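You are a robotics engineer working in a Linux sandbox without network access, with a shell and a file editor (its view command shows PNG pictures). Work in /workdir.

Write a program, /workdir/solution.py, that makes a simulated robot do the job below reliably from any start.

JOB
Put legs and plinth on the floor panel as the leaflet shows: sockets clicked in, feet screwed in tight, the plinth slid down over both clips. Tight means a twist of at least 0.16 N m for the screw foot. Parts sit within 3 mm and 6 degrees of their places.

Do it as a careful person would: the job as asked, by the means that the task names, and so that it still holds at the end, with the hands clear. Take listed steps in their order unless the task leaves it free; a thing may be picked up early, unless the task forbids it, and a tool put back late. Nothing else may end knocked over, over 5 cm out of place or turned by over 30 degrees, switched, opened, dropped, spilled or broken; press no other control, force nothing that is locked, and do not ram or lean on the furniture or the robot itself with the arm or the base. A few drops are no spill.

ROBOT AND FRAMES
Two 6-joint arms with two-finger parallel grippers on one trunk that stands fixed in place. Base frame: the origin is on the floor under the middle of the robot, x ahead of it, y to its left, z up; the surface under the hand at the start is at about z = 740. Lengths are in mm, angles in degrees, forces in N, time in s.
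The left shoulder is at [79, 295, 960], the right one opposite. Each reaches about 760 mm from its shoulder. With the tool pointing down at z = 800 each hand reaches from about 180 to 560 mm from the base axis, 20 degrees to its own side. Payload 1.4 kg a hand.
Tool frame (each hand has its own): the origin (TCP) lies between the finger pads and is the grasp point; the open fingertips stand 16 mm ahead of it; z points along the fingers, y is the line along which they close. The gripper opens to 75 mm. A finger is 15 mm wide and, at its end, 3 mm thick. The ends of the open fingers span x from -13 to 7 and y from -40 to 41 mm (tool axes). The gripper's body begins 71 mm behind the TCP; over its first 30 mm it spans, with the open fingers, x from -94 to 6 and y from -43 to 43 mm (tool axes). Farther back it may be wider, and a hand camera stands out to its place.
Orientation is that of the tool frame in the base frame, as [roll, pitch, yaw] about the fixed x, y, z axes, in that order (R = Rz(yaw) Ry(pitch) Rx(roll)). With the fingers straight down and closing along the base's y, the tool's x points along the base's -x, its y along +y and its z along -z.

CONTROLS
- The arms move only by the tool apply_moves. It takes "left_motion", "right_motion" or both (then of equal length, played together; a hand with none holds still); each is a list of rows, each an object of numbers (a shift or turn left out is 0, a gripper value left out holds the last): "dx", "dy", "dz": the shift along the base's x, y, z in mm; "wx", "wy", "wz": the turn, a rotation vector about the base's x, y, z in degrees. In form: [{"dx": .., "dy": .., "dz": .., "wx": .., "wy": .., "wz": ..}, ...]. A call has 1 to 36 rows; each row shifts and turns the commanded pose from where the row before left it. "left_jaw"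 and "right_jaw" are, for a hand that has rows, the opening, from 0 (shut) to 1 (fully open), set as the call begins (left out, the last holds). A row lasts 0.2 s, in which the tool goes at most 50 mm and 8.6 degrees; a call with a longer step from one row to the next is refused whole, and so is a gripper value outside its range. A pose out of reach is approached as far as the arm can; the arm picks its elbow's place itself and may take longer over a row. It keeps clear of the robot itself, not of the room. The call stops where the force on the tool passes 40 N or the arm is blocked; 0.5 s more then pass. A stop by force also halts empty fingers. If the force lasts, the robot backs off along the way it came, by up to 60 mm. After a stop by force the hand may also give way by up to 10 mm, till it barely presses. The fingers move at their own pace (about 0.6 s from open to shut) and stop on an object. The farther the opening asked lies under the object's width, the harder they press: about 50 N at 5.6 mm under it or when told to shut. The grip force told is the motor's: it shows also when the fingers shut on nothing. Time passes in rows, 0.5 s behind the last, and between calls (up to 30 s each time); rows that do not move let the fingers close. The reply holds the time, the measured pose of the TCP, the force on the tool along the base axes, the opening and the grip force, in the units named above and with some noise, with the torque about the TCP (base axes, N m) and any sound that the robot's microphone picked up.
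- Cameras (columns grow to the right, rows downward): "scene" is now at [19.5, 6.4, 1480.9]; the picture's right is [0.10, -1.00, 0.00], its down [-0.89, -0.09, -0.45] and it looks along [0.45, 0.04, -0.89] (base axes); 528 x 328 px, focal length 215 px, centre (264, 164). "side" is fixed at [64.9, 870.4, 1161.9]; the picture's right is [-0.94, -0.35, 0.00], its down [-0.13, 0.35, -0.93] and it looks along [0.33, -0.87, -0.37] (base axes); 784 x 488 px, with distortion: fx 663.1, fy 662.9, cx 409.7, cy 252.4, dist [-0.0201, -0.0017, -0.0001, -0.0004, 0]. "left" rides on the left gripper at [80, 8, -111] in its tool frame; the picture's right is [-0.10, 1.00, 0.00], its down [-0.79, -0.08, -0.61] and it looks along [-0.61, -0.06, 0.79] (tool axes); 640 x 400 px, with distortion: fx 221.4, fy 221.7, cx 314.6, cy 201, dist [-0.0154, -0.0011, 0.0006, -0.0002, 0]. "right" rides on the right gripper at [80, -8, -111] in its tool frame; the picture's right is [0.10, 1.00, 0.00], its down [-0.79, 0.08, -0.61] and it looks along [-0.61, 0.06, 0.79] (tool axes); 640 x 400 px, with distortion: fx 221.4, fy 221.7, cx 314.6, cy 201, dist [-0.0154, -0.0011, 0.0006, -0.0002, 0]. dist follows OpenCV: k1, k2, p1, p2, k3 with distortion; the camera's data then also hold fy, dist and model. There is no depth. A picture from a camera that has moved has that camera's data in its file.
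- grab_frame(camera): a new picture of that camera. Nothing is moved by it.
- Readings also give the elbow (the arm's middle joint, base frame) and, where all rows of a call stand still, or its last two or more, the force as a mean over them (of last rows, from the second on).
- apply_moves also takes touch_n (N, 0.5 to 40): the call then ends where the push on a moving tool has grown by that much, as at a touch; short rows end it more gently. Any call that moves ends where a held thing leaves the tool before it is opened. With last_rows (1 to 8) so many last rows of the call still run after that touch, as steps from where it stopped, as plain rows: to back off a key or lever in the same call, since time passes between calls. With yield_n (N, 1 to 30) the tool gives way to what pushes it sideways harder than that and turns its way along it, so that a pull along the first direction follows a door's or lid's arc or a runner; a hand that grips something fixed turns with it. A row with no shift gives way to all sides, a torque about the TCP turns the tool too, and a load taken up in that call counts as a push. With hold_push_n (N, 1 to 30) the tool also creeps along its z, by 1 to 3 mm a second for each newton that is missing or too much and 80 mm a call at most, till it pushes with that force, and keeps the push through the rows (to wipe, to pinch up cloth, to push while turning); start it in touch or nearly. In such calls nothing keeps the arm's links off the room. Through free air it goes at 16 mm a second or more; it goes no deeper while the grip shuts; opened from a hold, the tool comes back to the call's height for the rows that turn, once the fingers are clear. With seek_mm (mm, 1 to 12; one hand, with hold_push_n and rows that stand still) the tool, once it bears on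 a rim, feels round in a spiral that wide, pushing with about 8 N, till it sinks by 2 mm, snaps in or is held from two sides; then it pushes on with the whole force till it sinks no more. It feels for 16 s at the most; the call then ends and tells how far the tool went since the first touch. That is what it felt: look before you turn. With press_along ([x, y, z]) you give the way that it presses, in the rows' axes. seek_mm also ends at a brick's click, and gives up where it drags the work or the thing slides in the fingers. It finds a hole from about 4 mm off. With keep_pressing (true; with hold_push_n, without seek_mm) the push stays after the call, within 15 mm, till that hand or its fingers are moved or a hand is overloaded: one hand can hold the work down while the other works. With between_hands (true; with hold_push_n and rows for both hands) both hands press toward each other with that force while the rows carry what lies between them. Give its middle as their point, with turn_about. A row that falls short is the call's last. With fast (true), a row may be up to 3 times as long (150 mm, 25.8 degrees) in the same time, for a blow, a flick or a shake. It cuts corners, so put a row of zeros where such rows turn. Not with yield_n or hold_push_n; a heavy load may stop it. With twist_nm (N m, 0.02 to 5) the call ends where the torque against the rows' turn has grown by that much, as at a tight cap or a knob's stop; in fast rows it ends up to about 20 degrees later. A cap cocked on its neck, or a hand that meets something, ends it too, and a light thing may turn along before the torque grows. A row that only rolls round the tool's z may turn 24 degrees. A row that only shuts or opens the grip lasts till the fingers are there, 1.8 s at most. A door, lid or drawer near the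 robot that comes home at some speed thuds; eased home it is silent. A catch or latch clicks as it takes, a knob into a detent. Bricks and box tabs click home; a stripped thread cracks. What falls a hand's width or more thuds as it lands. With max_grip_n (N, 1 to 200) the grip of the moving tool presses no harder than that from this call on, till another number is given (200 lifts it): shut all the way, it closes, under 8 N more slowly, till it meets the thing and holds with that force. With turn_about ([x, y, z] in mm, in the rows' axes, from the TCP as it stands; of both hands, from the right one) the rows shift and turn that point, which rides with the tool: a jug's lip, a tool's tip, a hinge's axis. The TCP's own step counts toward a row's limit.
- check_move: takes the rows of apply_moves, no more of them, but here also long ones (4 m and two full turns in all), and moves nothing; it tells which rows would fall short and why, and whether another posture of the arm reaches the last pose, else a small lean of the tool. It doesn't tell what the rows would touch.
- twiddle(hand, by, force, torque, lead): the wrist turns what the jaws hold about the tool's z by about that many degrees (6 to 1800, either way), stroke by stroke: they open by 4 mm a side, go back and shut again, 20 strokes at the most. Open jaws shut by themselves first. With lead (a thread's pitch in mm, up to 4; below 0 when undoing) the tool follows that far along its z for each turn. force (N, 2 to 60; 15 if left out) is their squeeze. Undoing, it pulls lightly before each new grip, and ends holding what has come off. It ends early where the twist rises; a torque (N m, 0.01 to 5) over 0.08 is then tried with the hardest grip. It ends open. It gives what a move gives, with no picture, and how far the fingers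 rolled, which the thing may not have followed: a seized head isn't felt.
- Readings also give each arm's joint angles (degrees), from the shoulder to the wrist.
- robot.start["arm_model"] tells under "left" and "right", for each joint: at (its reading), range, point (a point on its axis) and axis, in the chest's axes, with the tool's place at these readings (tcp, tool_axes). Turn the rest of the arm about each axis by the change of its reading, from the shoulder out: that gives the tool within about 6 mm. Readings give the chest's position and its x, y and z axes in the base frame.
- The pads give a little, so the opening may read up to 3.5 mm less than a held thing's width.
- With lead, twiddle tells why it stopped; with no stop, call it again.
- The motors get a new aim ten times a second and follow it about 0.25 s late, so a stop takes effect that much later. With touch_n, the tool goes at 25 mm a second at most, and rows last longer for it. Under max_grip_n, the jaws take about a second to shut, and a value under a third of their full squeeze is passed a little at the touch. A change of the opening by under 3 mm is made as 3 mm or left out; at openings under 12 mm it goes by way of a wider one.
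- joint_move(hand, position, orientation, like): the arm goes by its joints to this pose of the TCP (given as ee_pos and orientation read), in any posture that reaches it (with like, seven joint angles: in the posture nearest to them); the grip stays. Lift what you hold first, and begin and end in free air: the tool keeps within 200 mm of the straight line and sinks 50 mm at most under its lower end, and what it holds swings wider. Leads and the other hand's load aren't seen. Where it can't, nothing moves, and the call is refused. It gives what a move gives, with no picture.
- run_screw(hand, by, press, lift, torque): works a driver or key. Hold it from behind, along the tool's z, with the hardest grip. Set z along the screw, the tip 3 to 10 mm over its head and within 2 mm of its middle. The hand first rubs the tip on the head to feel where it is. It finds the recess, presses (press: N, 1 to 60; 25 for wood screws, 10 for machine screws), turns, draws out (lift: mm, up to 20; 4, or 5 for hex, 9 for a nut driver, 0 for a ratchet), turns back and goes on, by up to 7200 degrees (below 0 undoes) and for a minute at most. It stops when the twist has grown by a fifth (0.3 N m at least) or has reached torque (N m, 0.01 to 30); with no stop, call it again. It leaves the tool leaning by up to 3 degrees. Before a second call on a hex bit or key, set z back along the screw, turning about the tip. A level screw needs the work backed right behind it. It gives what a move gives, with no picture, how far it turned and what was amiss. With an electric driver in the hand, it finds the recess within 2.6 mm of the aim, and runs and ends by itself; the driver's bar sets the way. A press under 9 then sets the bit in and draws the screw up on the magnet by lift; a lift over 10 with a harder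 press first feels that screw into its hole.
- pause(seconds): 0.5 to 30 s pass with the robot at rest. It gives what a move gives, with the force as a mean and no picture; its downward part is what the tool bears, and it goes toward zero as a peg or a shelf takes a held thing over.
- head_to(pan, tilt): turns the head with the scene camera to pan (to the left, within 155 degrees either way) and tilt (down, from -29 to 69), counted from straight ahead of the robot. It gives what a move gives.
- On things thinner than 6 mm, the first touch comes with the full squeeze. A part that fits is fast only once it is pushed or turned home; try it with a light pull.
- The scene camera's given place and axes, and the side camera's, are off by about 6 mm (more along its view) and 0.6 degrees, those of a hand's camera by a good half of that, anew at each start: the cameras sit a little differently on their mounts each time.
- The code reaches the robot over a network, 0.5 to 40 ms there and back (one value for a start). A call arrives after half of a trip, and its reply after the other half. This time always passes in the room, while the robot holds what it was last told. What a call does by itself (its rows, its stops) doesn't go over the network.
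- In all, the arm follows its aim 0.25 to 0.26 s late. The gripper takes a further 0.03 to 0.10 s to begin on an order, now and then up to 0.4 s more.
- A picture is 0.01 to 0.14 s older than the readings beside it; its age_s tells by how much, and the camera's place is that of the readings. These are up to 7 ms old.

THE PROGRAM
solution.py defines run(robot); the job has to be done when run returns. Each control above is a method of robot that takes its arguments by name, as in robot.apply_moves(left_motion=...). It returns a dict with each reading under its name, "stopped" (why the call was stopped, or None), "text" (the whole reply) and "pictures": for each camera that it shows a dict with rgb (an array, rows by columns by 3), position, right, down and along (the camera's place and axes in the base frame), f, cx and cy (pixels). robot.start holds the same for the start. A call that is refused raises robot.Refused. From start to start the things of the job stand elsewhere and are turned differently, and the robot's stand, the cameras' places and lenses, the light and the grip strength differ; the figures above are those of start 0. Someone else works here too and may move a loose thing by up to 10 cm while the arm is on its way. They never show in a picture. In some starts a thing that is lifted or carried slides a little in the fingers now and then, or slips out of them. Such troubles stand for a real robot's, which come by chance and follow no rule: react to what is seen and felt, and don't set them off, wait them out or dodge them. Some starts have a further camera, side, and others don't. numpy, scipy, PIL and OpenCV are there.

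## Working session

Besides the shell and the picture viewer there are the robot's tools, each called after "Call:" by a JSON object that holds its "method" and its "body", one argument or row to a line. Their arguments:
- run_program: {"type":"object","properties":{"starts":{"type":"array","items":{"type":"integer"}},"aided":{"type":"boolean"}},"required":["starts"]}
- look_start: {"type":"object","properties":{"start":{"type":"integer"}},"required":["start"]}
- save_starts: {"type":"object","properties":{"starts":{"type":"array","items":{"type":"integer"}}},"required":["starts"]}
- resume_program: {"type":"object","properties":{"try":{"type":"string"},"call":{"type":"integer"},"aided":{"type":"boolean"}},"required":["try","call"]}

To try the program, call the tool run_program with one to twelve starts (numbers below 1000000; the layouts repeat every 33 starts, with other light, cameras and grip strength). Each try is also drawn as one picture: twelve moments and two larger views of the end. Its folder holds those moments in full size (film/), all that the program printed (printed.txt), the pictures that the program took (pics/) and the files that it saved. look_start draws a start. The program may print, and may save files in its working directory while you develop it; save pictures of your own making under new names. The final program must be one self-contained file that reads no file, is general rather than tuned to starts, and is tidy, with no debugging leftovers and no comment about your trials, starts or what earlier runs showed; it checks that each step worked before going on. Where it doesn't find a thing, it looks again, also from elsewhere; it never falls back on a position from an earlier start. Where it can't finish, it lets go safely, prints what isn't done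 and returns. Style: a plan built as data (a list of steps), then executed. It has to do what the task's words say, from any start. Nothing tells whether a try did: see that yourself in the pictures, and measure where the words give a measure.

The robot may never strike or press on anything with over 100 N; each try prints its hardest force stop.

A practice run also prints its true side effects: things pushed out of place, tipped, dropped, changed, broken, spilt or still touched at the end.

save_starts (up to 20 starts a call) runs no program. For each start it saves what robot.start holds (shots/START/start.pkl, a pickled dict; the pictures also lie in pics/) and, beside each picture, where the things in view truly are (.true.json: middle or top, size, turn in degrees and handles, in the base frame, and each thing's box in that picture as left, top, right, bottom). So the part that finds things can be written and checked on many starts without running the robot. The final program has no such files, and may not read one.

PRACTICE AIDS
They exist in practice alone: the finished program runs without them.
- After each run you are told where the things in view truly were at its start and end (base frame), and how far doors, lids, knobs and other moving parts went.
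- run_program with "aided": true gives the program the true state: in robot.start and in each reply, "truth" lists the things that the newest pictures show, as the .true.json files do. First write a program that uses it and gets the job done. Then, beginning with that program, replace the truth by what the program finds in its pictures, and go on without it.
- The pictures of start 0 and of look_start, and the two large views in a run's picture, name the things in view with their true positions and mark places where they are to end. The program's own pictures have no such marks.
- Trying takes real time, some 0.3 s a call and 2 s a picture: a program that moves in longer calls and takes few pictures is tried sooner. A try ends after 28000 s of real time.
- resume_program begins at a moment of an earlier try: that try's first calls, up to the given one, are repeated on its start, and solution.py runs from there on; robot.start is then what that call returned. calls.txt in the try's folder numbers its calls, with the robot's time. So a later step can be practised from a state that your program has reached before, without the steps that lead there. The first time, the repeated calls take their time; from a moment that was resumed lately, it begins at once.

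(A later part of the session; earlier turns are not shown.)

```bash
cd /workdir && cat src/65_bench.py src/70_holding.py
```

```text
# ---------------------------------------------------------------- knowing what is where

LOOKOUTS = ((470, 230, 930, 0, 25), (360, 230, 920, 0, 0), (260, 240, 930, 0, -12),
            (270, 450, 930, 10, -12), (370, 450, 920, 0, 0), (470, 430, 930, 0, 25))  # x, y, z, yaw, pitch
PARKING = (270, 430, 960, 20, 5)
RESTING_SPOTS = ((0, -10), (0, -85), (0, 55), (-85, -10), (85, -10))  # on the panel, between the legs
UNSEEN_THINGS = Shape([box((150, 900), (-700, 700), (700, 858))], spacing=900)
BUMP = Shape([box((-7, 7), (-7, 7), (-30, 0))], spacing=50)


def posture(arm, x, y, z, yaw, pitch):
    return arm.build.joints(shifted(pointing(yaw * arm.side, pitch), (x, y * arm.side, z)))


def leg_slots(kind, count=4):
    return [Slot(f"{kind.name} {k + 1}", kind, spot) for k, spot in enumerate(LEG_PLACES[:count])]


def centre_of(part):
    return carry(part.place, part.kind.middle)


def gap_from(kind, place, obstacles):
    return gaps(carry(place, kind.shape.points[::3])[None], obstacles)[0]


class Bench:
    """The two arms, and what is known of the panel and the parts."""

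    def __init__(self, robot):
        self.robot = robot
        self.arms = [Arm(robot, "left", 1), Arm(robot, "right", -1)]
        self.panel = self.leaflet = self.hold = None
        self.loose, self.bumps, self.setbacks = [], [], 0
        self.calibrated = self.surveyed = self.inspected = False
        self.plinth_slot = Slot("the plinth", PLINTHS, (0, LEG_PLACES[0][1] + TAB_END + 1.5))
        self.slots = [*leg_slots(SOCKETS), *leg_slots(TUBES), *leg_slots(CLIPS, 2), self.plinth_slot, *leg_slots(FEET)]

    def other(self, arm):
        return self.arms[arm is self.arms[0]]

    @property
    def parts(self):
        return self.loose + [slot.part for slot in self.slots if slot.part]

    def things(self, but=None):
        """Shapes and poses of the parts."""
        return [(part.kind.shape, part.place) for part in self.parts if part is not but]

    def obstacles(self, but=None, wary=False):
        """wary: things may stand where they aren't known to."""
        obstacles = [(BASE_PLATE, pose()), *self.bumps, *self.things(but)]
        if self.panel is not None:
            obstacles += [(PANEL, self.panel), (LEAFLET, self.leaflet)]
        return obstacles + [(UNSEEN_THINGS, pose())] * wary

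    def missing(self):
        counts = {kind: kind.count - sum(part.kind is kind for part in self.parts) for kind in KINDS}
        return {kind: count for kind, count in counts.items() if count}

    def entered_by(self, part):
        return [slot for slot in self.slots if slot.kind is part.kind and slot.has_entered(self.panel, part.place)]

    def in_the_way(self, slot):
        room = [(slot.kind.shape, slot.poses(self.panel)[0])]
        others = [part for part in self.loose if slot not in self.entered_by(part)]
        return [part for part in others if gap_from(part.kind, part.place, room) < 14]

    def unseat(self, slot):
        self.loose.append(slot.part)
        slot.part, slot.fast = None, False

    # -- moving empty hands

    def go(self, arm, joints, opening=FULL_OPENING, wary=False):
        travel(arm, joints, self.obstacles(wary=wary) + body_of(self.other(arm)), opening)

    def park(self, arm, wary=False):
        goal = posture(arm, *PARKING)
        if np.abs(arm.aim - goal).max() > 2:
            self.go(arm, goal, wary=wary)

    def watch(self, arm, marks, facing, screens=()):
        """Post a hand where its camera sees marks past the screens."""
        postures = viewpoints(arm, marks, self.obstacles() + body_of(self.other(arm)), 1, facing, screens=screens)
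        if not postures:
            raise Setback(f"there is no room for the {arm.name} hand's camera")
        self.go(arm, postures[0])

    def pictures(self, arm, postures):
        self.park(self.other(arm), wary=True)
        for joints in postures:
            with contextlib.suppress(Stopped):
                self.go(arm, joints, wary=True)
            yield arm.look()

    def pictures_of(self, arm, marks, count, pool):
        return self.pictures(arm, viewpoints(arm, marks, self.obstacles(wary=True), count, pool=pool, seed=self.setbacks))

    def lookout_pictures(self, arm):
        """Pictures of the table on the arm's side; after each setback, from somewhat other places."""
        spread = np.array([25, 45, 0, 20, 4]) * bool(self.setbacks)
        lookouts = LOOKOUTS + np.random.default_rng(self.setbacks).uniform(-spread, spread, (len(LOOKOUTS), 5))
        postures = [posture(arm, *lookout) for lookout in lookouts]
        return list(self.pictures(arm, [joints for joints in postures if joint_room(joints) > 1]))

    # -- the panel

    def calibrate(self):
        """Find the panel, and by it the errors of both arms. Gives the pictures that were taken."""
        for arm in self.arms:
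            self.park(arm, wary=True)
        for pan, tilt in ((0, 62), (12, 55), (-12, 68)):
            self.robot.head_to(pan=pan - 3 * self.setbacks, tilt=tilt - 2 * self.setbacks)
            view = View(self.robot.grab_frame(camera="scene")["pictures"]["scene"])
            panel = find_panel(view)
            leaflet = None if panel is None else find_leaflet(view, panel)
            if leaflet is not None:
                break
        if panel is None:
            raise Setback("the floor panel wasn't found")
        self.panel = panel
        self.leaflet = pose((panel[0, 3] + 280, panel[1, 3], TABLE_Z)) if leaflet is None else leaflet
        calibration, views = Calibration(self.arms, panel), []
        for arm in self.arms:
            sighted = 0
            for count in (8, 13):
                if sighted < 6:
                    for view in self.pictures_of(arm, carry(calibration.panel, PANEL_MARKS), count, 0.25):
                        sighted += bool(calibration.add(view))
                        views.append(view)
            if sighted < 6:
                raise Setback(f"the {arm.name} hand's camera didn't make out the floor panel")
            views += self.lookout_pictures(arm)
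        self.panel = calibration.panel
        for view in views:
            view.arm.place_camera(view)
        for arm in self.arms:
            arm.white = panel_white([view for view in views if view.arm is arm], self.panel)
        self.calibrated = True
        return views

    def move_panel(self, seen):
        panel = pose((*seen[:2, 3], PANEL_Z), (0, 0, heading(seen[:, 0])))
        for slot in self.slots:
            if slot.part:
                slot.part.place = panel @ inverse(self.panel) @ slot.part.place
        self.panel = panel

    def measure_panel(self, view, but=None):
        """The panel's pose as one picture has it: what is left of the arm's errors shifts it as it does all else there."""
        marks = tuple(slot for slot in self.slots if slot.kind in (SOCKETS, TUBES) and slot.part not in (None, but))
        others = [(part.kind.shape, part.place) for part in self.parts if all(slot.part is not part for slot in marks)]
        seen = see_panel(panel_with(marks), self.panel, [view], others)
        if seen is None:
            raise Setback("the floor panel isn't where it was")
        self.move_panel(seen)
        return seen

    # -- the parts

    def best_fit(self, part, guesses, views, slack):
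        kind, others = part.kind, self.things(part)
        fits = [locate(kind.shape, guess, views, doubt(slack, guess), others, 60 // (1 + len(guesses))) for guess in guesses]
        return likeliest(kind, fits, views, others, 0.2 if kind is PLINTHS else 0.03)

    def confirm(self, part, views, least=0.47, spread=1.0):
        """Refine a loose part's pose by pictures. Tells whether it is there."""
        kind, guesses = part.kind, look_alikes(part.kind, part.place)
        slack = (4, 4, 2.5, 1, 1, 2) if kind is PLINTHS else (4, 4, 2.5, 3, 3, 20 if kind is TUBES else 6)
        if self.entered_by(part):
            height = part.place[2, 3] - PANEL_Z - kind.seat
            heights = np.arange(-THREAD_LENGTH * (kind is FEET), max(height, 1), 6)
            guesses = guesses[:None if kind is CLIPS else 1] + [raised(part.place, other - height) for other in heights]
        fit = self.best_fit(part, guesses, views, spread * np.array(slack))
        colour = np.clip(contour_score(kind, fit.place[None], views, 2.5)[0], 0, 0.5)
        there = fit.support + 0.3 * colour > least and fit.seen > 15
        if there:
            part.place = fit.place
        return there

    def sits(self, slot, views, panel, leeway, unseen=False):
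        """Whether the pictures show the slot's part in its place. unseen: the answer if it is hidden in them."""
        kind, seat = slot.kind, slot.nearest(panel, slot.part.place)
        slack = (2, 2, 2, 0.7, 0.7, 0.7) if kind is PLINTHS else (2.5, 2.5, 3.5, 2, 2, 4)
        fit = self.best_fit(slot.part, look_alikes(kind, seat) if kind is CLIPS else [seat], views, slack)
        return unseen if fit.seen < 20 else fit.support > 0.33 / leeway and slot.holds(seat, fit.place, leeway)

    def check(self, slot, arm):
        """See that a part which has been let go sits as it should."""
        part = slot.part
        if slot.kind is CLIPS:
            tubes = [(TUBE, other.place) for other in self.parts if other.kind is TUBES]
            self.watch(arm, carry(part.place, np.concatenate(CLIP.solids[1:])), UP, tubes)
        view = arm.look()
        leeway = 1 + 0.5 * (slot.kind is FEET) + slot.fast + 0.25 * slot.doubts
        if not self.sits(slot, [view], self.measure_panel(view, part), leeway, unseen=slot.fast):
            slot.doubts += 1
            self.unseat(slot)
            raise (Flaw if self.confirm(part, [view]) else Setback)(f"{slot.name} doesn't sit as it should")
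        part.place = slot.nearest(self.panel, part.place)

    def look_over_panel(self):
        """Find the panel again and see that the uppermost parts on it are still in. Gives the pictures."""
        views = [view for arm in self.arms for view in self.pictures_of(arm, carry(self.panel, PANEL_MARKS), 3, 0.25)]
        seen = see_panel(PANEL, self.panel, views, self.things())
        if seen is None:
            seen = seek_panel(panel_with(tuple(slot for slot in self.slots if slot.part)), self.panel, views)
        if seen is None:
            raise Setback("the floor panel wasn't found again")
        self.move_panel(seen)
        for index, slot in reversed(list(enumerate(self.slots))):
            upper = [later for later in self.slots[index + 1:] if later.part and later.spot == slot.spot]
            hung = slot.kind is CLIPS and self.plinth_slot.part
            if slot.done and not upper and not self.sits(slot, views, seen, 6 if hung else 2, unseen=True):
                for undone in (slot, self.plinth_slot) if hung else (slot,):
                    self.unseat(undone)
        return views

    def find_loose(self, views):
        """Find all parts that aren't in yet; what the pictures leave in doubt is looked at from nearer."""
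        self.loose = [part for part in self.loose
                      if self.confirm(part, best_views(part.kind, views, centre_of(part), self.things(part)), 0.56)]
        visited = []
        for least, closer in ((0.97, True), (0.85, True), (0.7, False)):
            found = find_parts(self.missing(), views, self.panel, self.leaflet, self.things())
            self.loose += [part for merit, part in found if merit > least]
            for kind, count in self.missing().items() if closer else ():
                spots = [centre_of(part) for merit, part in found if part.kind is kind and merit <= least]
                spots += colour_peaks(kind.colour, views, self.leaflet)
                fresh = (spot for spot in spots if all(np.linalg.norm(spot - other) > 60 for other in visited)
                         and gaps(spot[None, None], [(LEAFLET, self.leaflet), *self.things()])[0] > 8)
                for spot in itertools.islice(fresh, count):
                    visited.append(spot)
                    marks = spot + ring(120 if kind is PLINTHS else 40, 0, 8)
                    views = views + list(self.pictures_of(self.arms[int(spot[1] < 0)], marks, 2, 0.04))

    def survey(self):
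        if self.calibrated:
            views = self.look_over_panel()
            views += [view for arm in self.arms[::-1] if self.loose or self.missing() for view in self.lookout_pictures(arm)]
        else:
            views = self.calibrate()
        self.find_loose(views)
        self.surveyed = True

    def inspect(self):
        self.look_over_panel()
        self.surveyed = self.inspected = not self.loose

    # -- planning moves

    def resting_sites(self, part):
        """Where a part can be set down: on the panel, out of the way of all that is to go on it."""
        kind = part.kind
        others = self.things(part) + [(slot.kind.shape, slot.poses(self.panel)[0]) for slot in self.slots if not slot.part]
        turns = [turn(stand) for stand in kind.stands]
        spots = list(carry(self.panel, np.c_[RESTING_SPOTS, np.zeros(len(RESTING_SPOTS))]))
        if kind is TUBES and abs(tilt_of(part.place) - 90) < 20:
            axis = part.place[:3, 2]
            turns = [*turns[:1], turn(unit(np.cross(UP, axis)) * (90 - tilt_of(part.place))) @ part.place[:3, :3]]
        if kind is PLINTHS:
            others = self.things(part)
            if abs(tilt_of(part.place) - 90) < 8 and lowest(kind, part.place) < TABLE_Z + 5:
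                spots.append(np.r_[centre_of(part)[:2], TABLE_Z])
        sites = []
        for spot, axes, yaw in itertools.product(spots, turns, range(0, 360, 30)):
            axes = turn(UP * (yaw + heading(self.panel[:, 0]))) @ axes
            place = pose(spot - axes @ kind.middle, axes)
            place = raised(place, spot[2] - lowest(kind, place))
            if gap_from(kind, place, others) > 20:
                sites.append(Site(place))
        return sites

    def plan_move(self, part, ends, regrasp=True):
        """The first hop on a part's best way to one of the ends; with regrasp, also by way of rests."""
        grasps, hold = grasps_on(part.kind), self.hold
        chance = np.random.default_rng(self.setbacks).uniform(0, min(self.setbacks, 2), len(grasps.costs))
        grasps = Grasps(grasps.tools, grasps.widths, grasps.costs + chance)
        if hold:
            grasps = Grasps(np.r_[grasps.tools, [inverse(hold.inside)]], np.r_[grasps.widths, hold.width], np.r_[grasps.costs, 0])
        sites = [Site(part.place), *ends, *(self.resting_sites(part) if regrasp else ())]
        return best_move(self.arms, grasps, sites, len(ends), self.obstacles(part), hold and hold.arm) if ends else None
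# ---------------------------------------------------------------- holding a part

NO_FORCE = np.zeros(3)


class Hold:
    """A part in a hand. inside is its pose in the tool's frame; caught, it is in its place and can't be carried off."""

    def __init__(self, bench, part, move):
        self.bench, self.arm, self.part, self.width = bench, move.arm, part, move.width
        self.source, inside = part.place, inverse(self.arm.tool) @ part.place
        self.inside = shifted(inside, (0, -(inside @ move.grasp)[1, 3], 0))
        self.trim, self.caught = np.zeros(6), False

    @property
    def place(self):
        return self.arm.tool @ self.inside

    @property
    def firm(self):
        return -5.5 < self.arm.opening - self.width < 4

    def height_over(self, seat):
        return self.place[2, 3] - seat[2, 3]

    def joints_at(self, places):
        return self.arm.build.joints(places @ inverse(self.inside))

    def aim_for(self, place, force=NO_FORCE):
        """The aim that brings the part to a place, bears its weight and has it push with a force."""
        kind, joints = self.part.kind, self.joints_at(place)
        return joints + self.trim + self.arm.build.strain(joints, carry(place, kind.middle), force + UP * kind.weight)

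    def play(self, path, **options):
        self.arm.play(path, **options)
        if not self.firm:
            raise Setback(f"the {self.part.kind.name} has slipped from the fingers")

    def carry_to(self, place):
        self.trim = np.zeros(6)
        load = carry(self.inside, self.part.kind.shape.points[::5])
        self.play(route(self.arm, self.aim_for(place), self.bench.obstacles(self.part), self.width, load))

    def glide(self, place, force=NO_FORCE, mm=8):
        """Move the part straight to a place."""
        count = rows_needed(self.place, place, mm, 4)
        path = self.joints_at(np.r_[[self.place], between(self.place, place, count)])
        leads = np.linspace(self.arm.aim - path[0], self.aim_for(place, force) - path[-1], count + 1)
        self.play(eased(self.arm.aim, (path + leads)[1:]))

    def settle(self, place):
        self.arm.settle(place @ inverse(self.inside), tries=2)
        self.trim = self.trim + self.arm.aim - self.aim_for(place)

    def stir(self, place, force, swings):
        """Push the part toward a place while it swings to and fro by each of the steps in turn."""
        steps = np.concatenate([np.outer(np.sin(np.arange(1, 9) * np.pi / 4), swing) for swing in swings])
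        shares = np.minimum(np.arange(1, len(steps) + 1) / 3, 1)
        middles = self.arm.aim + np.outer(shares, self.aim_for(place, force) - self.arm.aim)
        self.play(middles + self.joints_at(nudged(place, steps)) - self.joints_at(place))

    def look(self, spread=1.0, watcher=None):
        """Find how the part lies in the fingers, by the hand's own camera or the other's. Gives the picture."""
        kind, view = self.part.kind, (watcher or self.arm).look()
        if watcher:
            self.play([self.arm.aim])
            view.covers.append((hand_shape(round(self.width)), self.arm.tool))
        tool, place = self.arm.tool, self.place
        lever = place[:3, 3] - carry(tool, (0, 0, 8))
        for width in (spread, 3):
            slack = width * np.array((3, 3, 3, 1, 2, 1) if kind is PLINTHS else (3, 1.5, 3, 2, 7, 6))
            fit = locate(kind.shape, place, [view], doubt(slack, tool, lever), self.bench.things(self.part), int(15 + 20 * width))
            if fit.support > 0.45:
                break
        if fit.support < 0.3:
            raise Setback(f"the {kind.name} can't be made out in the fingers")
        self.inside = inverse(tool) @ fit.place
        return view

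    def sight(self, slot, seat, spread=1.0, watcher=None):
        """Measure the part and the panel in one picture. Gives the seat as it is seen there."""
        view = self.look(spread, watcher)
        self.part.place = self.place
        return slot.nearest(self.bench.measure_panel(view), seat)

    def let_go(self, lift=PICK_LIFT):
        arm = self.arm
        arm.relax()
        self.part.place = self.place
        arm.set_fingers(opening_for(self.width))
        self.bench.hold = None
        withdraw(arm, lift)


def withdraw(arm, lift=PICK_LIFT):
    """Take open fingers up and away from what is between them."""
    tool = arm.aimed
    path = arm.build.joints(np.r_[between(tool, raised(tool, lift), math.ceil(lift / 12)), [hover_of(tool, lift)]])
    reachable = list(itertools.takewhile(lambda joints: joint_room(joints) > 0, path))
    arm.play(eased(arm.aim, reachable or [arm.aim]))


def come_over(bench, part, move, ends):
    """Bring a hand over a part and look at it, till the grasp that suits what is seen is at hand."""
    for _ in range(4):
        arm, tool = move.arm, part.place @ move.grasp
        bench.park(bench.other(arm))
        bench.go(arm, arm.build.joints(hover_of(tool, PICK_LIFT)), opening_for(move.width))
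        if not bench.confirm(part, [arm.look()]):
            raise Setback(f"the {part.kind.name} isn't where it was")
        seen = part.place @ move.grasp
        cost = crowding(arm, seen[None], np.array([move.width]), PICK_LIFT, bench.obstacles(part))[0]
        if np.abs(step_to(tool, seen)).max() < 6 and np.isfinite(cost):
            return move
        move = bench.plan_move(part, ends)
        if move is None:
            break
    raise Setback(f"no sure grasp on the {part.kind.name} was found")


def come_down(bench, arm, tool):
    """Lower open fingers to a tool pose from over it."""
    arm.line(raised(tool, PICK_LIFT))
    arm.line(raised(tool, 2), 10)
    if arm.distance_to(tool) < 9:
        arm.settle(tool)
    if arm.distance_to(tool) > 4:
        tips = carry(arm.tool, np.concatenate(both_fingers(np.array([[1, 1.5, 16]]), arm.opening)))
        bench.bumps += [(BUMP, pose(tip)) for tip in tips if tip[2] < TRAY_CLUTTER_Z + 5]
        withdraw(arm)
        raise Setback("something is in the fingers' way")


def take(bench, part, move):
    """Come down on a part from over it, and grip it."""
    arm, tool = move.arm, part.place @ move.grasp
    come_down(bench, arm, tool)
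    arm.set_fingers(0, max_grip_n=200)
    hold = Hold(bench, part, move)
    if not hold.firm or arm.distance_to(tool) > 7:
        arm.set_fingers(opening_for(move.width))
        withdraw(arm)
        raise Setback(f"the {part.kind.name} wasn't gripped as meant")
    bench.hold = hold
    return hold


def lift_off(hold):
    entries = [slot.kind.entry + 15 for slot in hold.bench.entered_by(hold.part)]
    hold.glide(raised(hold.place, max([PICK_LIFT, *entries])), mm=10)
    hold.look()
    hold.part.place = hold.place


def set_down(hold, place):
    """Stand the part at a place, let go, and see how it has come to rest."""
    hold.carry_to(raised(place, PICK_LIFT))
    with contextlib.suppress(Setback):
        hold.look(0.5)
    hold.glide(raised(place, 8))
    hold.settle(raised(place, 8))
    hold.glide(raised(place, -1), -UP * 2, mm=4)
    hold.let_go()
    if not hold.bench.confirm(hold.part, [hold.arm.look()], spread=2):
        raise Setback(f"the {hold.part.kind.name} didn't stay where it was set down")


def fetch(bench, part, move, ends, slot=None):
    """Take a part, changing the grasp on the way as needed. Gives the hold and the end that it suits."""
    for _ in range(4):
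        move = come_over(bench, part, move, ends)
        hold = take(bench, part, move)
        if move.last and slot and slot.has_entered(bench.panel, part.place):
            return hold, move.goal
        lift_off(hold)
        move = bench.plan_move(part, ends) or move
        if move.last:
            return hold, move.goal
        set_down(hold, move.goal)
        move = bench.plan_move(part, ends)
        if move is None:
            break
    raise Setback(f"no way was found to bring the {part.kind.name} to its place")


def put_aside(bench, part):
    """Move a loose part to where it is out of the way."""
    ends = bench.resting_sites(part)
    move = bench.plan_move(part, ends, regrasp=False)
    if move is None:
        raise Setback(f"no way was found to put the {part.kind.name} aside")
    set_down(*fetch(bench, part, move, ends))
```

```bash
cd /workdir && cat src/75_fitting.py src/78_screwing.py src/80_plan.py; cat harness.py mk.sh lg.sh ed.py
```

```text
# ---------------------------------------------------------------- putting parts in

SEARCHES = {  # how far a part swings sideways (mm) and is turned (degrees) in each round of feeling for the way in
    SOCKETS: ((6, 0), (8, 0), (10, 0), (10, 3), (10, -3), (12, 0), (12, 5), (12, -5)),
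    TUBES: ((6, 0), (7, 8), (7, -8), (8, 0), (7, 16), (7, -16), (7, 24), (7, -24), (9, 4), (9, -4)),
    CLIPS: ((6, 0), (8, 0), (10, 0), (10, 0), (12, 0), (12, 0), (14, 0)),
    FEET: ((6, 0), (8, 0), (10, 0), (10, 0), (12, 0), (12, 0)),
}
SHAKES = ((2, 0), (3, 5), (4, 8), (7, 8), (12, 5))  # push (N) and swing (mm) for a part that sticks on its way down
PRESSES = (8, 14, 19, 23, 27, 31, 35, 38)
MOST_LAG = 135  # the robot takes an arm that trails its aim by much more for blocked
PANEL_WITHIN, PANEL_DRAWN_TO = 445, 420


def choose_part(bench, slot):
    """The loose part that is easiest to bring to a slot, its first move, and the ways that it may end."""
    kind = slot.kind
    parts = [part for part in bench.loose if part.kind is kind and slot.has_entered(bench.panel, part.place)]
    if not parts:
        parts, slot.turned = [part for part in bench.loose if part.kind is kind], 0
    ends = [Site(place, kind.entry + 20, pressed=kind is SOCKETS) for place in slot.poses(bench.panel)]
    if not parts:
        raise Setback(f"no {kind.name} was found")
    for regrasp in (False, True):
        options = [(part, bench.plan_move(part, ends, regrasp)) for part in parts]
        options = sorted((option for option in options if option[1]), key=lambda option: option[1].cost)
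        if options and (regrasp or options[0][1].cost < 2 * REGRASP_COST):
            return *options[0], ends
    raise Setback(f"no way was found to bring a {kind.name} to its place")


def cross(radius, direction):
    return [np.r_[turn(UP * angle)[:, 0] * radius, 0, 0, 0] for angle in (direction, direction + 90)]


def feel_way_in(hold, slot, seat):
    """Rest the part on what takes it and stir it about till it drops in. Gives the seat as it was felt."""
    entry = slot.kind.entry
    inside = entry - (9 if slot.kind is TUBES else 3)  # a tube also sinks a little when its flats don't match
    hold.carry_to(raised(seat, entry + 18))
    for _ in range(3):
        seat = hold.sight(slot, seat)
        hold.glide(raised(seat, entry + 7), mm=6)
        seat = hold.sight(slot, seat, 0.4)
        hold.settle(raised(seat, entry + 4))
        hold.glide(raised(seat, entry - 3), -UP * 2.5, mm=3)
        for count, (radius, yaw) in enumerate(SEARCHES[slot.kind]):
            height = hold.height_over(seat)
            if height < inside:
                break
            hold.stir(raised(seat, min(entry, height) - 3) @ yawed(yaw), -UP * 3, cross(radius, 34 * count))
        seat = hold.sight(slot, seat, 0.4)
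        step = step_to(seat, hold.place)
        if step[2] < inside + 1 and np.hypot(*step[:2]) < 4 and tilt_of(hold.place) < 5:
            return nudged(seat, step * (1, 1, 0, 0, 0, slot.kind is not CLIPS))
        hold.glide(raised(hold.place, entry + 18 - step[2]))
    raise Setback(f"{slot.name} didn't find its way in")


def work_down(hold, seat, sideways=NO_FORCE):
    """Slide a part down to its seat, shaking it the harder the more it sticks. Tells whether it got there."""
    along, across, about = np.r_[seat[:3, 0], 0, 0, 0], np.r_[seat[:3, 1], 0, 0, 0], np.r_[0, 0, 0, UP]
    ways = {PLINTHS: (along, along), TUBES: (along, across, about)}.get(hold.part.kind, (along, across))
    level = 0
    for _ in range(25):
        (push, swing), height = SHAKES[level], hold.height_over(seat)
        lower, force = raised(seat, max(height - 14, -1)), sideways - UP * push
        if swing:
            hold.stir(lower, force, swing * np.array(ways))
        else:
            hold.glide(lower, force, mm=5)
        level += hold.height_over(seat) > height - 2
        if hold.height_over(seat) < 1 or level == len(SHAKES) or (level > 1 and hold.height_over(seat) < 2.5):
            break
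    return hold.height_over(seat) < 2.5


def true_up(hold, slot, seat, watcher=None):
    """Shift and turn a part that has play in its seat till it is seen in the middle of that."""
    for _ in range(4):
        seat = hold.sight(slot, seat, 0.4, watcher)
        step = step_to(hold.place, seat) * ((1, 1, 0, 0, 0, 0) if watcher else (0, 0, 0, 0, 0, 1))
        if np.linalg.norm(step) < 1.5:
            break
        step = np.clip(step, -5, 5)
        hold.play([hold.arm.aim + hold.joints_at(nudged(hold.place, step)) - hold.joints_at(hold.place)] * 2)
    return seat


def click_in(hold, slot, seat):
    """Press a socket ever harder till it snaps home. Tells whether it is in."""
    arm, start = hold.arm, hold.arm.joints
    strain = arm.build.strain(start, hold.place[:3, 3], -UP)
    for force in PRESSES:
        before = arm.aim
        path = joint_path(arm, [before, start + strain * force], 12, 3)
        path = path[np.linalg.norm(arm.build.tool(path)[:, :3, 3] - arm.tool[:3, 3], axis=1) < MOST_LAG]
        arm.sounds.clear()
        try:
            hold.play(path)
        except Stopped:
            break
        if arm.sounds:
            break
    snapped = any("snap" in sound for sound in arm.sounds)
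    arm.relax()
    seat = hold.sight(slot, seat, 0.4)
    return hold.height_over(seat) < (3.5 if snapped else 1.2)


def leave_in(hold, slot, watcher=None):
    """Let go of a part in its slot, and see that it stays as it should."""
    bench, part = hold.bench, hold.part
    hold.let_go(slot.kind.entry + 20)
    bench.loose.remove(part)
    slot.part = part
    bench.check(slot, watcher or hold.arm)


def put_in(bench, slot):
    hold, seat = fetch(bench, *choose_part(bench, slot), slot)
    if not slot.has_entered(bench.panel, hold.place):
        seat = feel_way_in(hold, slot, seat)
    hold.caught = True
    if slot.kind is SOCKETS:
        slot.fast = click_in(hold, slot, seat)
        if not slot.fast:
            raise Setback(f"{slot.name} didn't click in")
    else:
        work_down(hold, seat)
    if slot.kind is CLIPS:
        true_up(hold, slot, seat)
    leave_in(hold, slot)


def hang_plinth(bench, slot):
    """Set the plinth's face against the clips' tabs and slide it down, while the other hand's camera watches."""
    hold, seat = fetch(bench, *choose_part(bench, slot), slot)
    watcher, out, entry = bench.other(hold.arm), seat[:3, 1], slot.kind.entry
    if not slot.has_entered(bench.panel, hold.place):
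        hold.carry_to(shifted(seat, UP * (entry + 23) + out * 14))
    hold.part.place = hold.place
    bench.watch(watcher, carry(seat, box((-149, -105, 105, 149), (0,), (0, 30, 70))), -out)
    for _ in range(3):
        for gap, spread in ((14, 1), (4, 0.5)) if not slot.has_entered(bench.panel, hold.place) else ():
            seat = hold.sight(slot, seat, spread, watcher)
            hold.glide(shifted(seat, UP * entry + out * gap), mm=5)
            hold.settle(shifted(seat, UP * entry + out * gap))
        hold.glide(shifted(seat, UP * min(entry, hold.height_over(seat)) - out * 1.5), -out * 2.5, mm=3)
        if work_down(hold, shifted(seat, -out * 1.5), -out * 2):
            hold.glide(seat, -UP * 2, mm=3)
            seat = true_up(hold, slot, seat, watcher)
            hold.caught = slot.holds(seat, hold.place, leeway=1.3)
            if hold.caught:
                return leave_in(hold, slot, watcher)
        hold.stir(raised(seat, entry), NO_FORCE, [np.r_[seat[:3, 0] * 5, 0, 0, 0]] * 2)
        hold.glide(shifted(seat, UP * (entry + 23) + out * 14))
    raise Setback("the plinth didn't slide down over the clips")


def draw_panel_near(bench, slot):
    """Slide the panel toward the robot by a socket that is fast in it, so that the far legs can be pressed."""
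    part = slot.part
    goal = shifted(part.place, (PANEL_DRAWN_TO - bench.panel[0, 3], 0, 0))
    ends = [Site(goal, PICK_LIFT, pressed=True)]
    move = bench.plan_move(part, ends, regrasp=False)
    if move is None:
        raise Setback("no grasp was found by which to draw the panel nearer")
    hold = take(bench, part, come_over(bench, part, move, ends))
    hold.caught, start = True, hold.place
    goal = shifted(start, goal[:3, 3] - part.place[:3, 3])
    for place in [*between(start, goal, rows_needed(start, goal, 12, 5)), goal, goal]:
        aim = hold.arm.aim + hold.joints_at(nudged(hold.place, np.clip(step_to(hold.place, place), -15, 15))) - hold.arm.joints
        if hold.arm.distance_to(hold.arm.build.tool(aim)) < MOST_LAG / 1.5:
            hold.play(joint_path(hold.arm, [hold.arm.aim, aim], 5, 2))
    hold.arm.relax()
    bench.move_panel(hold.place @ inverse(start) @ bench.panel)
    hold.let_go()
    bench.surveyed = False
# ---------------------------------------------------------------- screwing feet tight

LONGEST_STROKE, TURN_PER_ROW = 200, 16
FREE_TURN = THREAD_TURN - 60
LIGHT_GRIP, FIRM_GRIP = 10, 30  # N: with either, the fingers slip before the panel would turn along
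SNUG, TIGHT = 0.12, 0.42  # N m
DISC_WIDTH, DISC_OPENING = 54, 66


def disc_grasps(foot, pitch, yaws):
    """Tool poses with the fingertips on the rim of the disc of a foot whose origin is at that point."""
    point = foot + UP * (FOOT_HEIGHT - DISC + 3.5)
    return np.array([tool for tool, _, _ in grasps_at(point, DISC_WIDTH, 16, yaws, (pitch,), corner=5)])


@dataclass
class Stroke:
    """A hand's clockwise turn about a foot's axis, from the first yaw to the last."""

    arm: Arm
    pitch: float
    first: float
    last: float

    @property
    def yaw(self):
        middle = (self.first + self.last) / 2
        return middle + wrapped(heading(self.arm.tool[:, 1]) - 90 - middle)

    @property
    def gripping(self):
        return abs(self.arm.opening - DISC_WIDTH) < 5

    def aims(self, foot, end, push=0.0, sink=0.0):
        count = 1 + max(1, math.ceil(abs(end - self.yaw) / TURN_PER_ROW))
        tools = disc_grasps(foot, self.pitch, np.linspace(self.yaw, end, count))
        path = self.arm.build.joints(shifted(tools, np.linspace(0, -sink * UP, count)))
        return np.array([joints + self.arm.build.strain(joints, foot, -UP * push) for joints in path])

    def sweep(self, aims, opening, wait, **options):
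        self.arm.play(np.r_[[aims[0]] * wait, eased(aims[0], aims[1:])], opening, fast=True, **options)

    def go_back(self, foot):
        self.sweep(self.aims(foot, self.first), DISC_OPENING, 2)

    def spin(self, foot, angle):
        """Turn the foot quickly by that angle, following it down its thread."""
        sink = THREAD_LENGTH * angle / THREAD_TURN
        self.sweep(self.aims(foot, self.yaw - angle, 1.5, sink), 0, 4, max_grip_n=LIGHT_GRIP)

    def pull(self, foot):
        """Turn in small steps till the stroke ends or the twist is well over what is asked. Tells whether it is."""
        arm = self.arm
        arm.set_fingers(0, max_grip_n=FIRM_GRIP)
        for _ in range(LONGEST_STROKE // 6):
            before, after = self.aims(foot, self.yaw - (12 if arm.torque[2] < SNUG else 4))
            arm.play([arm.aim + (after - before) * share for share in (0.5, 1, 1)])
            if arm.torque[2] > TIGHT or self.yaw < self.last + 6 or not self.gripping:
                break
        return arm.torque[2] > TIGHT and self.gripping


def choose_stroke(bench, slot):
    yaws, options = np.arange(270, -271, -10), []
    foot = carry(bench.panel, (*slot.spot, FEET.seat - THREAD_LENGTH))
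    obstacles = bench.obstacles(slot.part)
    for arm, pitch in itertools.product(bench.arms, range(-20, 51, 10)):
        tools = disc_grasps(foot, pitch, yaws)
        costs = reach_costs(arm, tools, Site(pose(foot), PICK_LIFT + THREAD_LENGTH))
        some = np.isfinite(costs)
        costs[some] += crowding(arm, tools[some], np.full(some.sum(), DISC_WIDTH), PICK_LIFT, obstacles)
        for length in range(3, LONGEST_STROKE // 10 + 1):
            means = np.lib.stride_tricks.sliding_window_view(costs, length + 1).mean(1)
            first = means.argmin()
            stroke = Stroke(arm, pitch, yaws[first], yaws[first + length])
            options.append((means[first] + abs(pitch + 5) / 20 + 60 / length, stroke))
    cost, stroke = min(options, key=lambda option: option[0])
    if np.isinf(cost):
        raise Setback(f"{slot.name} can't be turned from anywhere")
    return stroke


def tighten(bench, slot):
    """Turn a foot stroke by stroke: quickly while it is sure to run free, then feeling for the twist."""
    stroke, part = choose_stroke(bench, slot), slot.part
    arm, sweep = stroke.arm, stroke.first - stroke.last
    bench.park(bench.other(arm))
    bench.go(arm, arm.build.joints(hover_of(disc_grasps(part.place[:3, 3], stroke.pitch, [stroke.first])[0], PICK_LIFT)))
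    view = arm.look()
    bench.measure_panel(view)
    if not bench.confirm(part, [view]) or not slot.has_entered(bench.panel, part.place):
        bench.unseat(slot)
        raise Setback(f"{slot.name} isn't in its tube")

    def foot():
        return np.r_[part.place[:2, 3], slot.poses(bench.panel)[0][2, 3]]

    if abs(foot()[2] - part.place[2, 3]) > 4:
        slot.turned = np.clip(slot.turned + (foot()[2] - part.place[2, 3]) * THREAD_TURN / THREAD_LENGTH, 0, THREAD_TURN)
    come_down(bench, arm, disc_grasps(foot(), stroke.pitch, [stroke.first])[0])
    arm.set_fingers(DISC_OPENING)
    for _ in range(math.ceil(1.5 * THREAD_TURN / sweep) + 2):
        angle = min(sweep, FREE_TURN - slot.turned)
        if angle > 0:
            stroke.spin(foot(), angle)
            slot.turned += angle * stroke.gripping
        if slot.turned >= FREE_TURN and stroke.yaw > stroke.last + 20:
            slot.fast = stroke.pull(foot())
        if slot.fast or not stroke.gripping:
            break
        stroke.go_back(foot())
    part.place = pose(foot())
    arm.relax()
    arm.set_fingers(FULL_OPENING)
    withdraw(arm)
    if not slot.fast:
        raise Setback(f"{slot.name} didn't get tight")
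    bench.check(slot, arm)
# ---------------------------------------------------------------- the plan

MOST_SETBACKS, MOST_SETBACKS_A_STEP = 24, 7


@dataclass
class Step:
    name: str
    done: Callable[[], bool]
    do: Callable[[], None]
    setbacks: int = 0


def free_hands(bench):
    """Let go of what is held: where it is if it is caught there or has gone, else where it can stand."""
    hold = bench.hold
    if hold is None:
        return
    hold.arm.relax()
    if hold.caught or not hold.firm:
        return hold.let_go()
    withdraw(hold.arm, 20)
    hold.part.place = hold.place
    bench.park(bench.other(hold.arm))
    move = bench.plan_move(hold.part, bench.resting_sites(hold.part), regrasp=False)
    set_down(hold, move.goal if move else hold.source)


def take_stock(bench):
    free_hands(bench)
    bench.survey()


def steps_for(bench, slot):
    steps = [
        Step(f"make room for {slot.name}", lambda: slot.part or not bench.in_the_way(slot),
             lambda: put_aside(bench, bench.in_the_way(slot)[0])),
        Step(f"put in {slot.name}", lambda: slot.part,
             lambda: (hang_plinth if slot.kind is PLINTHS else put_in)(bench, slot)),
    ]
    if slot.kind is FEET:
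        steps.append(Step(f"screw {slot.name} tight", lambda: slot.fast, lambda: tighten(bench, slot)))
    return steps


def assembly_steps(bench):
    """The leaflet's steps: sockets (the nearest first), tubes, clips, plinth, feet."""
    first, *sockets = sorted(bench.slots[:SOCKETS.count], key=lambda slot: slot.poses(bench.panel)[0][0, 3])
    return [
        *steps_for(bench, first),
        Step("draw the panel within reach", lambda: bench.panel[0, 3] < PANEL_WITHIN or all(s.part for s in sockets),
             lambda: draw_panel_near(bench, first)),
        *(step for slot in sockets + bench.slots[SOCKETS.count:] for step in steps_for(bench, slot)),
        Step("look the work over", lambda: bench.inspected, bench.inspect),
    ]


def execute(bench, plan):
    """Do the first step that isn't done, again and again. Tells whether all have got done."""
    for _ in range(3 * len(plan) + 3 * MOST_SETBACKS):
        step = next((step for step in plan if not step.done()), None)
        if step is None:
            return True
        if step.setbacks >= MOST_SETBACKS_A_STEP or bench.setbacks >= MOST_SETBACKS:
            break
        try:
            step.do()
        except (Setback, bench.robot.Refused) as trouble:
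            print(f"{step.name}: {trouble}")
            step.setbacks, bench.setbacks, bench.surveyed = step.setbacks + 1, bench.setbacks + 1, isinstance(trouble, Flaw)
    return False


def stand_clear(bench):
    for action in (free_hands, free_hands, lambda _: bench.hold and bench.hold.let_go(),
                   *(functools.partial(Bench.park, arm=arm, wary=True) for arm in bench.arms * 2)):
        with contextlib.suppress(Setback, bench.robot.Refused):
            action(bench)


def run(robot):
    bench = Bench(robot)
    plan = [Step("find the panel and the parts", lambda: bench.surveyed, lambda: take_stock(bench))]
    if execute(bench, plan):
        plan += assembly_steps(bench)
        execute(bench, plan)
    stand_clear(bench)
    undone = [slot.name for slot in bench.slots if not slot.done]
    print(f"Not done: {', '.join(undone)}." if undone else "All parts are in place.")
import os, pickle, threading, time, traceback, sys, io
np.set_printoptions(precision=1, suppress=True, linewidth=200)
def watchdog(sec):
    t = threading.Timer(sec, lambda: os._exit(3)); t.daemon = True; t.start()
LOGF = []
def log(*a):
    if not LOGF: LOGF.append(open('log.txt', 'w'))
    print(*a, file=LOGF[0], flush=True)
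class Spy:
    """counts calls; keeps truth"""
    def __init__(s, r): s.r = r; s.start = r.start; s.Refused = r.Refused; s.n = 0; s.pic = 0; s.t = 0; s.truth = list(r.start.get('truth') or []); s.calls = open('trace.txt', 'w')
    def __getattr__(s, k):
        f = getattr(s.r, k)
        def g(**a):
            try: d = f(**a)
            except s.Refused as e: s.n += 1; log('REFUSED', k, e); raise
            s.n += 1; s.t = d.get('time', s.t)
            if d.get('truth'): s.truth = d['truth']
            h = 'left' if 'left_motion' in a else 'right'
            if k == 'apply_moves':
                print(s.n, s.t, h[0], len(a[h + '_motion']), {x: round(y, 2) for x, y in a.items() if 'motion' not in x} or '', d[h + '_ee_pos'], 'F', d[h + '_force'], 'T', d[h + '_torque'], 'o', d[h + '_opening'], d.get('heard') or '', d['stopped'] or '', file=s.calls, flush=True)
            if d.get('stopped') or d.get('heard'): log(f'   !! #{s.n}', d.get('stopped'), d.get('heard'))
            if 'out of reach' in d.get('text', ''): log(f'   !! #{s.n}', [l for l in d['text'].split('\n') if 'reach' in l][0][:300])
            return d
        return g
G = globals(); SPY = []; DEPTH = [0]; VIEWS = []
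NAMED = ['SOCKETS', 'TUBES', 'CLIPS', 'FEET', 'PLINTHS', 'BUMP']
CLASSES = ['Bench', 'Arm', 'Build', 'Part', 'Slot', 'Hold']
class P(pickle.Pickler):
    def persistent_id(s, o):
        if isinstance(o, Spy): return 'robot'
        if isinstance(o, (Kind, Shape)): return [n for n in NAMED if G[n] is o][0]
        if isinstance(o, type) and o.__name__ in CLASSES: return o.__name__
class U(pickle.Unpickler):
    def persistent_load(s, n): return SPY[0] if n == 'robot' else G[n]
def checkpoint(bench):
    for a in bench.arms: a.reply = {k: v for k, v in a.reply.items() if k != 'pictures'}
    P(open(f'cp{SPY[0].n}.pkl', 'wb')).dump(bench)
def brief(x):
    if isinstance(x, np.ndarray) and x.shape == (4, 4): return f'<{x[:3, 3].round(1)} y{heading(x[:, 0]):.0f} t{tilt_of(x):.0f}>'
    if isinstance(x, Part): return f'{x.kind.name}{brief(x.place)}'
    if isinstance(x, (Slot, Arm)): return x.name
    if isinstance(x, Move):
        return f'Move({x.cost:.1f} {x.arm.name} w{x.width:.0f} at goal {turn_of(x.goal @ x.grasp @ DOWN).round()} {brief(x.goal)} {"last" if x.last else "rest"})'
    if isinstance(x, Fit): return f'Fit({x.support:.2f} n{x.seen:.0f})'
    if isinstance(x, Stroke): return f'Stroke({x.arm.name} {x.pitch} {x.first} {x.last})'
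    if isinstance(x, (tuple, list)): return ' '.join(map(brief, x[:3])) if len(x) < 4 else ''
    if isinstance(x, (bool, np.bool_)) or x is None: return str(x)
    if isinstance(x, (float, int)): return f'{x:.1f}'
    return ''
def truth_near(kind, place):
    c = [t for t in SPY[0].truth if t['name'].endswith(kind.name)]
    if not c: return ''
    m = carry(place, kind.middle); t = min(c, key=lambda t: np.linalg.norm(np.array(t['centre']) - m))
    return f'TRUE d{(m - t["centre"]).round()} y{t["yaw"]:.0f} t{t["tilt"]}'
def trace(owner, name, post=None, pre=False):
    f = owner[name] if isinstance(owner, dict) else getattr(owner, name)
    def g(*a, **k):
        ind = ' ' * DEPTH[0]; t = time.time()
        if pre: log(f'{ind}{name}(', *filter(None, map(brief, a)), f') #{SPY[0].n}'); DEPTH[0] += 1
        try: r = f(*a, **k)
        finally: DEPTH[0] -= pre
        if post: log(f'{ind}{name} #{SPY[0].n}', post(r, *a), *([f'({time.time() - t:.0f}s)'] if time.time() - t > 6 else []))
        return r
    if isinstance(owner, dict): owner[name] = g
    else: setattr(owner, name, g)
FITS = []
_locate = locate
def locate(shape, guess, *a, **k):
    f = _locate(shape, guess, *a, **k); FITS.append((shape, f, step_to(guess, f.place))); return f
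def fits():
    s = ' '.join(f'{"" if sh in [k.shape for k in KINDS] else "P"}{f.support:.2f}/{f.seen:.0f}{d.round().astype(int)}'.replace('  ', ' ').replace('[ ', '[') for sh, f, d in FITS[-4:]); FITS.clear(); return s
_look = Arm.look
def look(arm):
    v = _look(arm); VIEWS.append((arm.name, SPY[0].n, v.joints, v.opening)); return v
Arm.look = look
def state(h, seat): return f'e{step_to(seat, h.place).round(1)} F{h.arm.force}'
for n in ('put_in', 'hang_plinth', 'tighten', 'draw_panel_near', 'put_aside', 'free_hands', 'set_down'): trace(G, n, pre=True)
trace(G, 'choose_part', lambda r, *a: brief(r[:2]))
trace(G, 'choose_stroke', lambda r, *a: brief(r))
trace(G, 'take', lambda h, b, p, m: f'o{h.arm.opening} e{step_to(p.place @ m.grasp, h.arm.tool).round(1)} tool {turn_of(h.arm.tool @ DOWN).round()}')
trace(G, 'lift_off', lambda r, h: fits() + ' ' + truth_near(h.part.kind, h.place))
trace(G, 'work_down', lambda r, h, seat, *a: f'{r} ' + state(h, seat))
trace(G, 'click_in', lambda r, h, slot, seat: f'{r}')
trace(Hold, 'stir', lambda r, h, place, f, sw: f'{np.linalg.norm(sw[0]):.0f} ' + state(h, place))
trace(Hold, 'sight', lambda seat, h, *a: fits() + ' ' + state(h, seat))
trace(Stroke, 'spin', lambda r, s, foot, sink: f'o{s.arm.opening} F{s.arm.force} T{s.arm.torque[2]:.2f}')
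trace(Stroke, 'pull', lambda r, s, foot: f'{r} yaw {s.yaw:.0f} F{s.arm.force} T{s.arm.torque[2]:.2f}')
trace(Bench, 'confirm', lambda r, b, p, *a: f'{r} {brief(p)} {fits()} ' + truth_near(p.kind, p.place))
trace(Bench, 'sits', lambda r, b, s, v, panel, l: f'{r} {s.name} {fits()} ' + truth_near(s.kind, s.nearest(panel, s.part.place)))
trace(Bench, 'plan_move', lambda r, b, p, *a: brief(r))
trace(Bench, 'calibrate', lambda r, b: brief(b.panel))
trace(Bench, 'survey', lambda r, b: f'panel {brief(b.panel)} missing {[(k.name, n) for k, n in b.missing().items()]}' + ''.join('\n      ' + brief(p) for p in b.loose))
_Step = Step
def Step(name, done, do):
    def do2():
        log(f'== {name} #{SPY[0].n} t={SPY[0].t} real={time.time() - T0:.0f}'); checkpoint(BENCH[0])
        if any(name.startswith(s) for s in STOP_AT) or time.time() - T0 > LIMIT or BENCH[0].setbacks >= MAXSET: raise KeyboardInterrupt
        try: do()
        except Setback as e: log('SETBACK', e); raise
    return _Step(name, done, do2)
_Bench = Bench; BENCH = []; T0 = time.time(); RESUME = None; STOP_AT = (); LIMIT = 4200; MAXSET = 8
_run = run
def run(robot):
    watchdog(9000); SPY.append(Spy(robot)); spy = SPY[0]
    def make(_):
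        if RESUME:
            G['Bench'] = _Bench; BENCH.append(U(open(f'/workdir/runs/{RESUME[0]}/cp{RESUME[1]}.pkl', 'rb')).load()); spy.n = RESUME[1]
        else: G['Bench'] = _Bench; BENCH.append(_Bench(spy))
        return BENCH[0]
    G['Bench'] = make
    try: _run(spy)
    except KeyboardInterrupt: pass
    except Exception: log(traceback.format_exc()); print('CRASH', traceback.format_exc()[-300:])
    log(f'END #{spy.n} t={spy.t} real={time.time() - T0:.0f}')
    pickle.dump(dict(views=VIEWS, errors=[a.build.errors for a in BENCH[0].arms], mounts=[a.build.stated_mount for a in BENCH[0].arms], white=[a.white for a in BENCH[0].arms]), open('views.pkl', 'wb'))
#!/bin/bash
cd /workdir; (for f in src/*.py; do cat $f; echo; echo; done; cat harness.py "$@") > solution.py; python3 -m py_compile solution.py
#!/bin/bash
# lg.sh START [RUN]
d=$(ls -d /workdir/runs/${2:-*}_start$1 | tail -1); sed 's/\([^ ]\)  */\1 /g; s/\[ /[/g; s/ \]/]/g; s/-0\. /0 /g; s/\. / /g; s/\.\]/]/g' $d/log.txt
def sub(f,a,b,n=1):
    f='/workdir/src/'+f if not f.startswith('/') and f[0].isdigit() else f
    s=open(f).read(); assert s.count(a)>=1,(f,a); assert n==0 or s.count(a)==n,(f,a,s.count(a)); open(f,'w').write(s.replace(a,b))
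```

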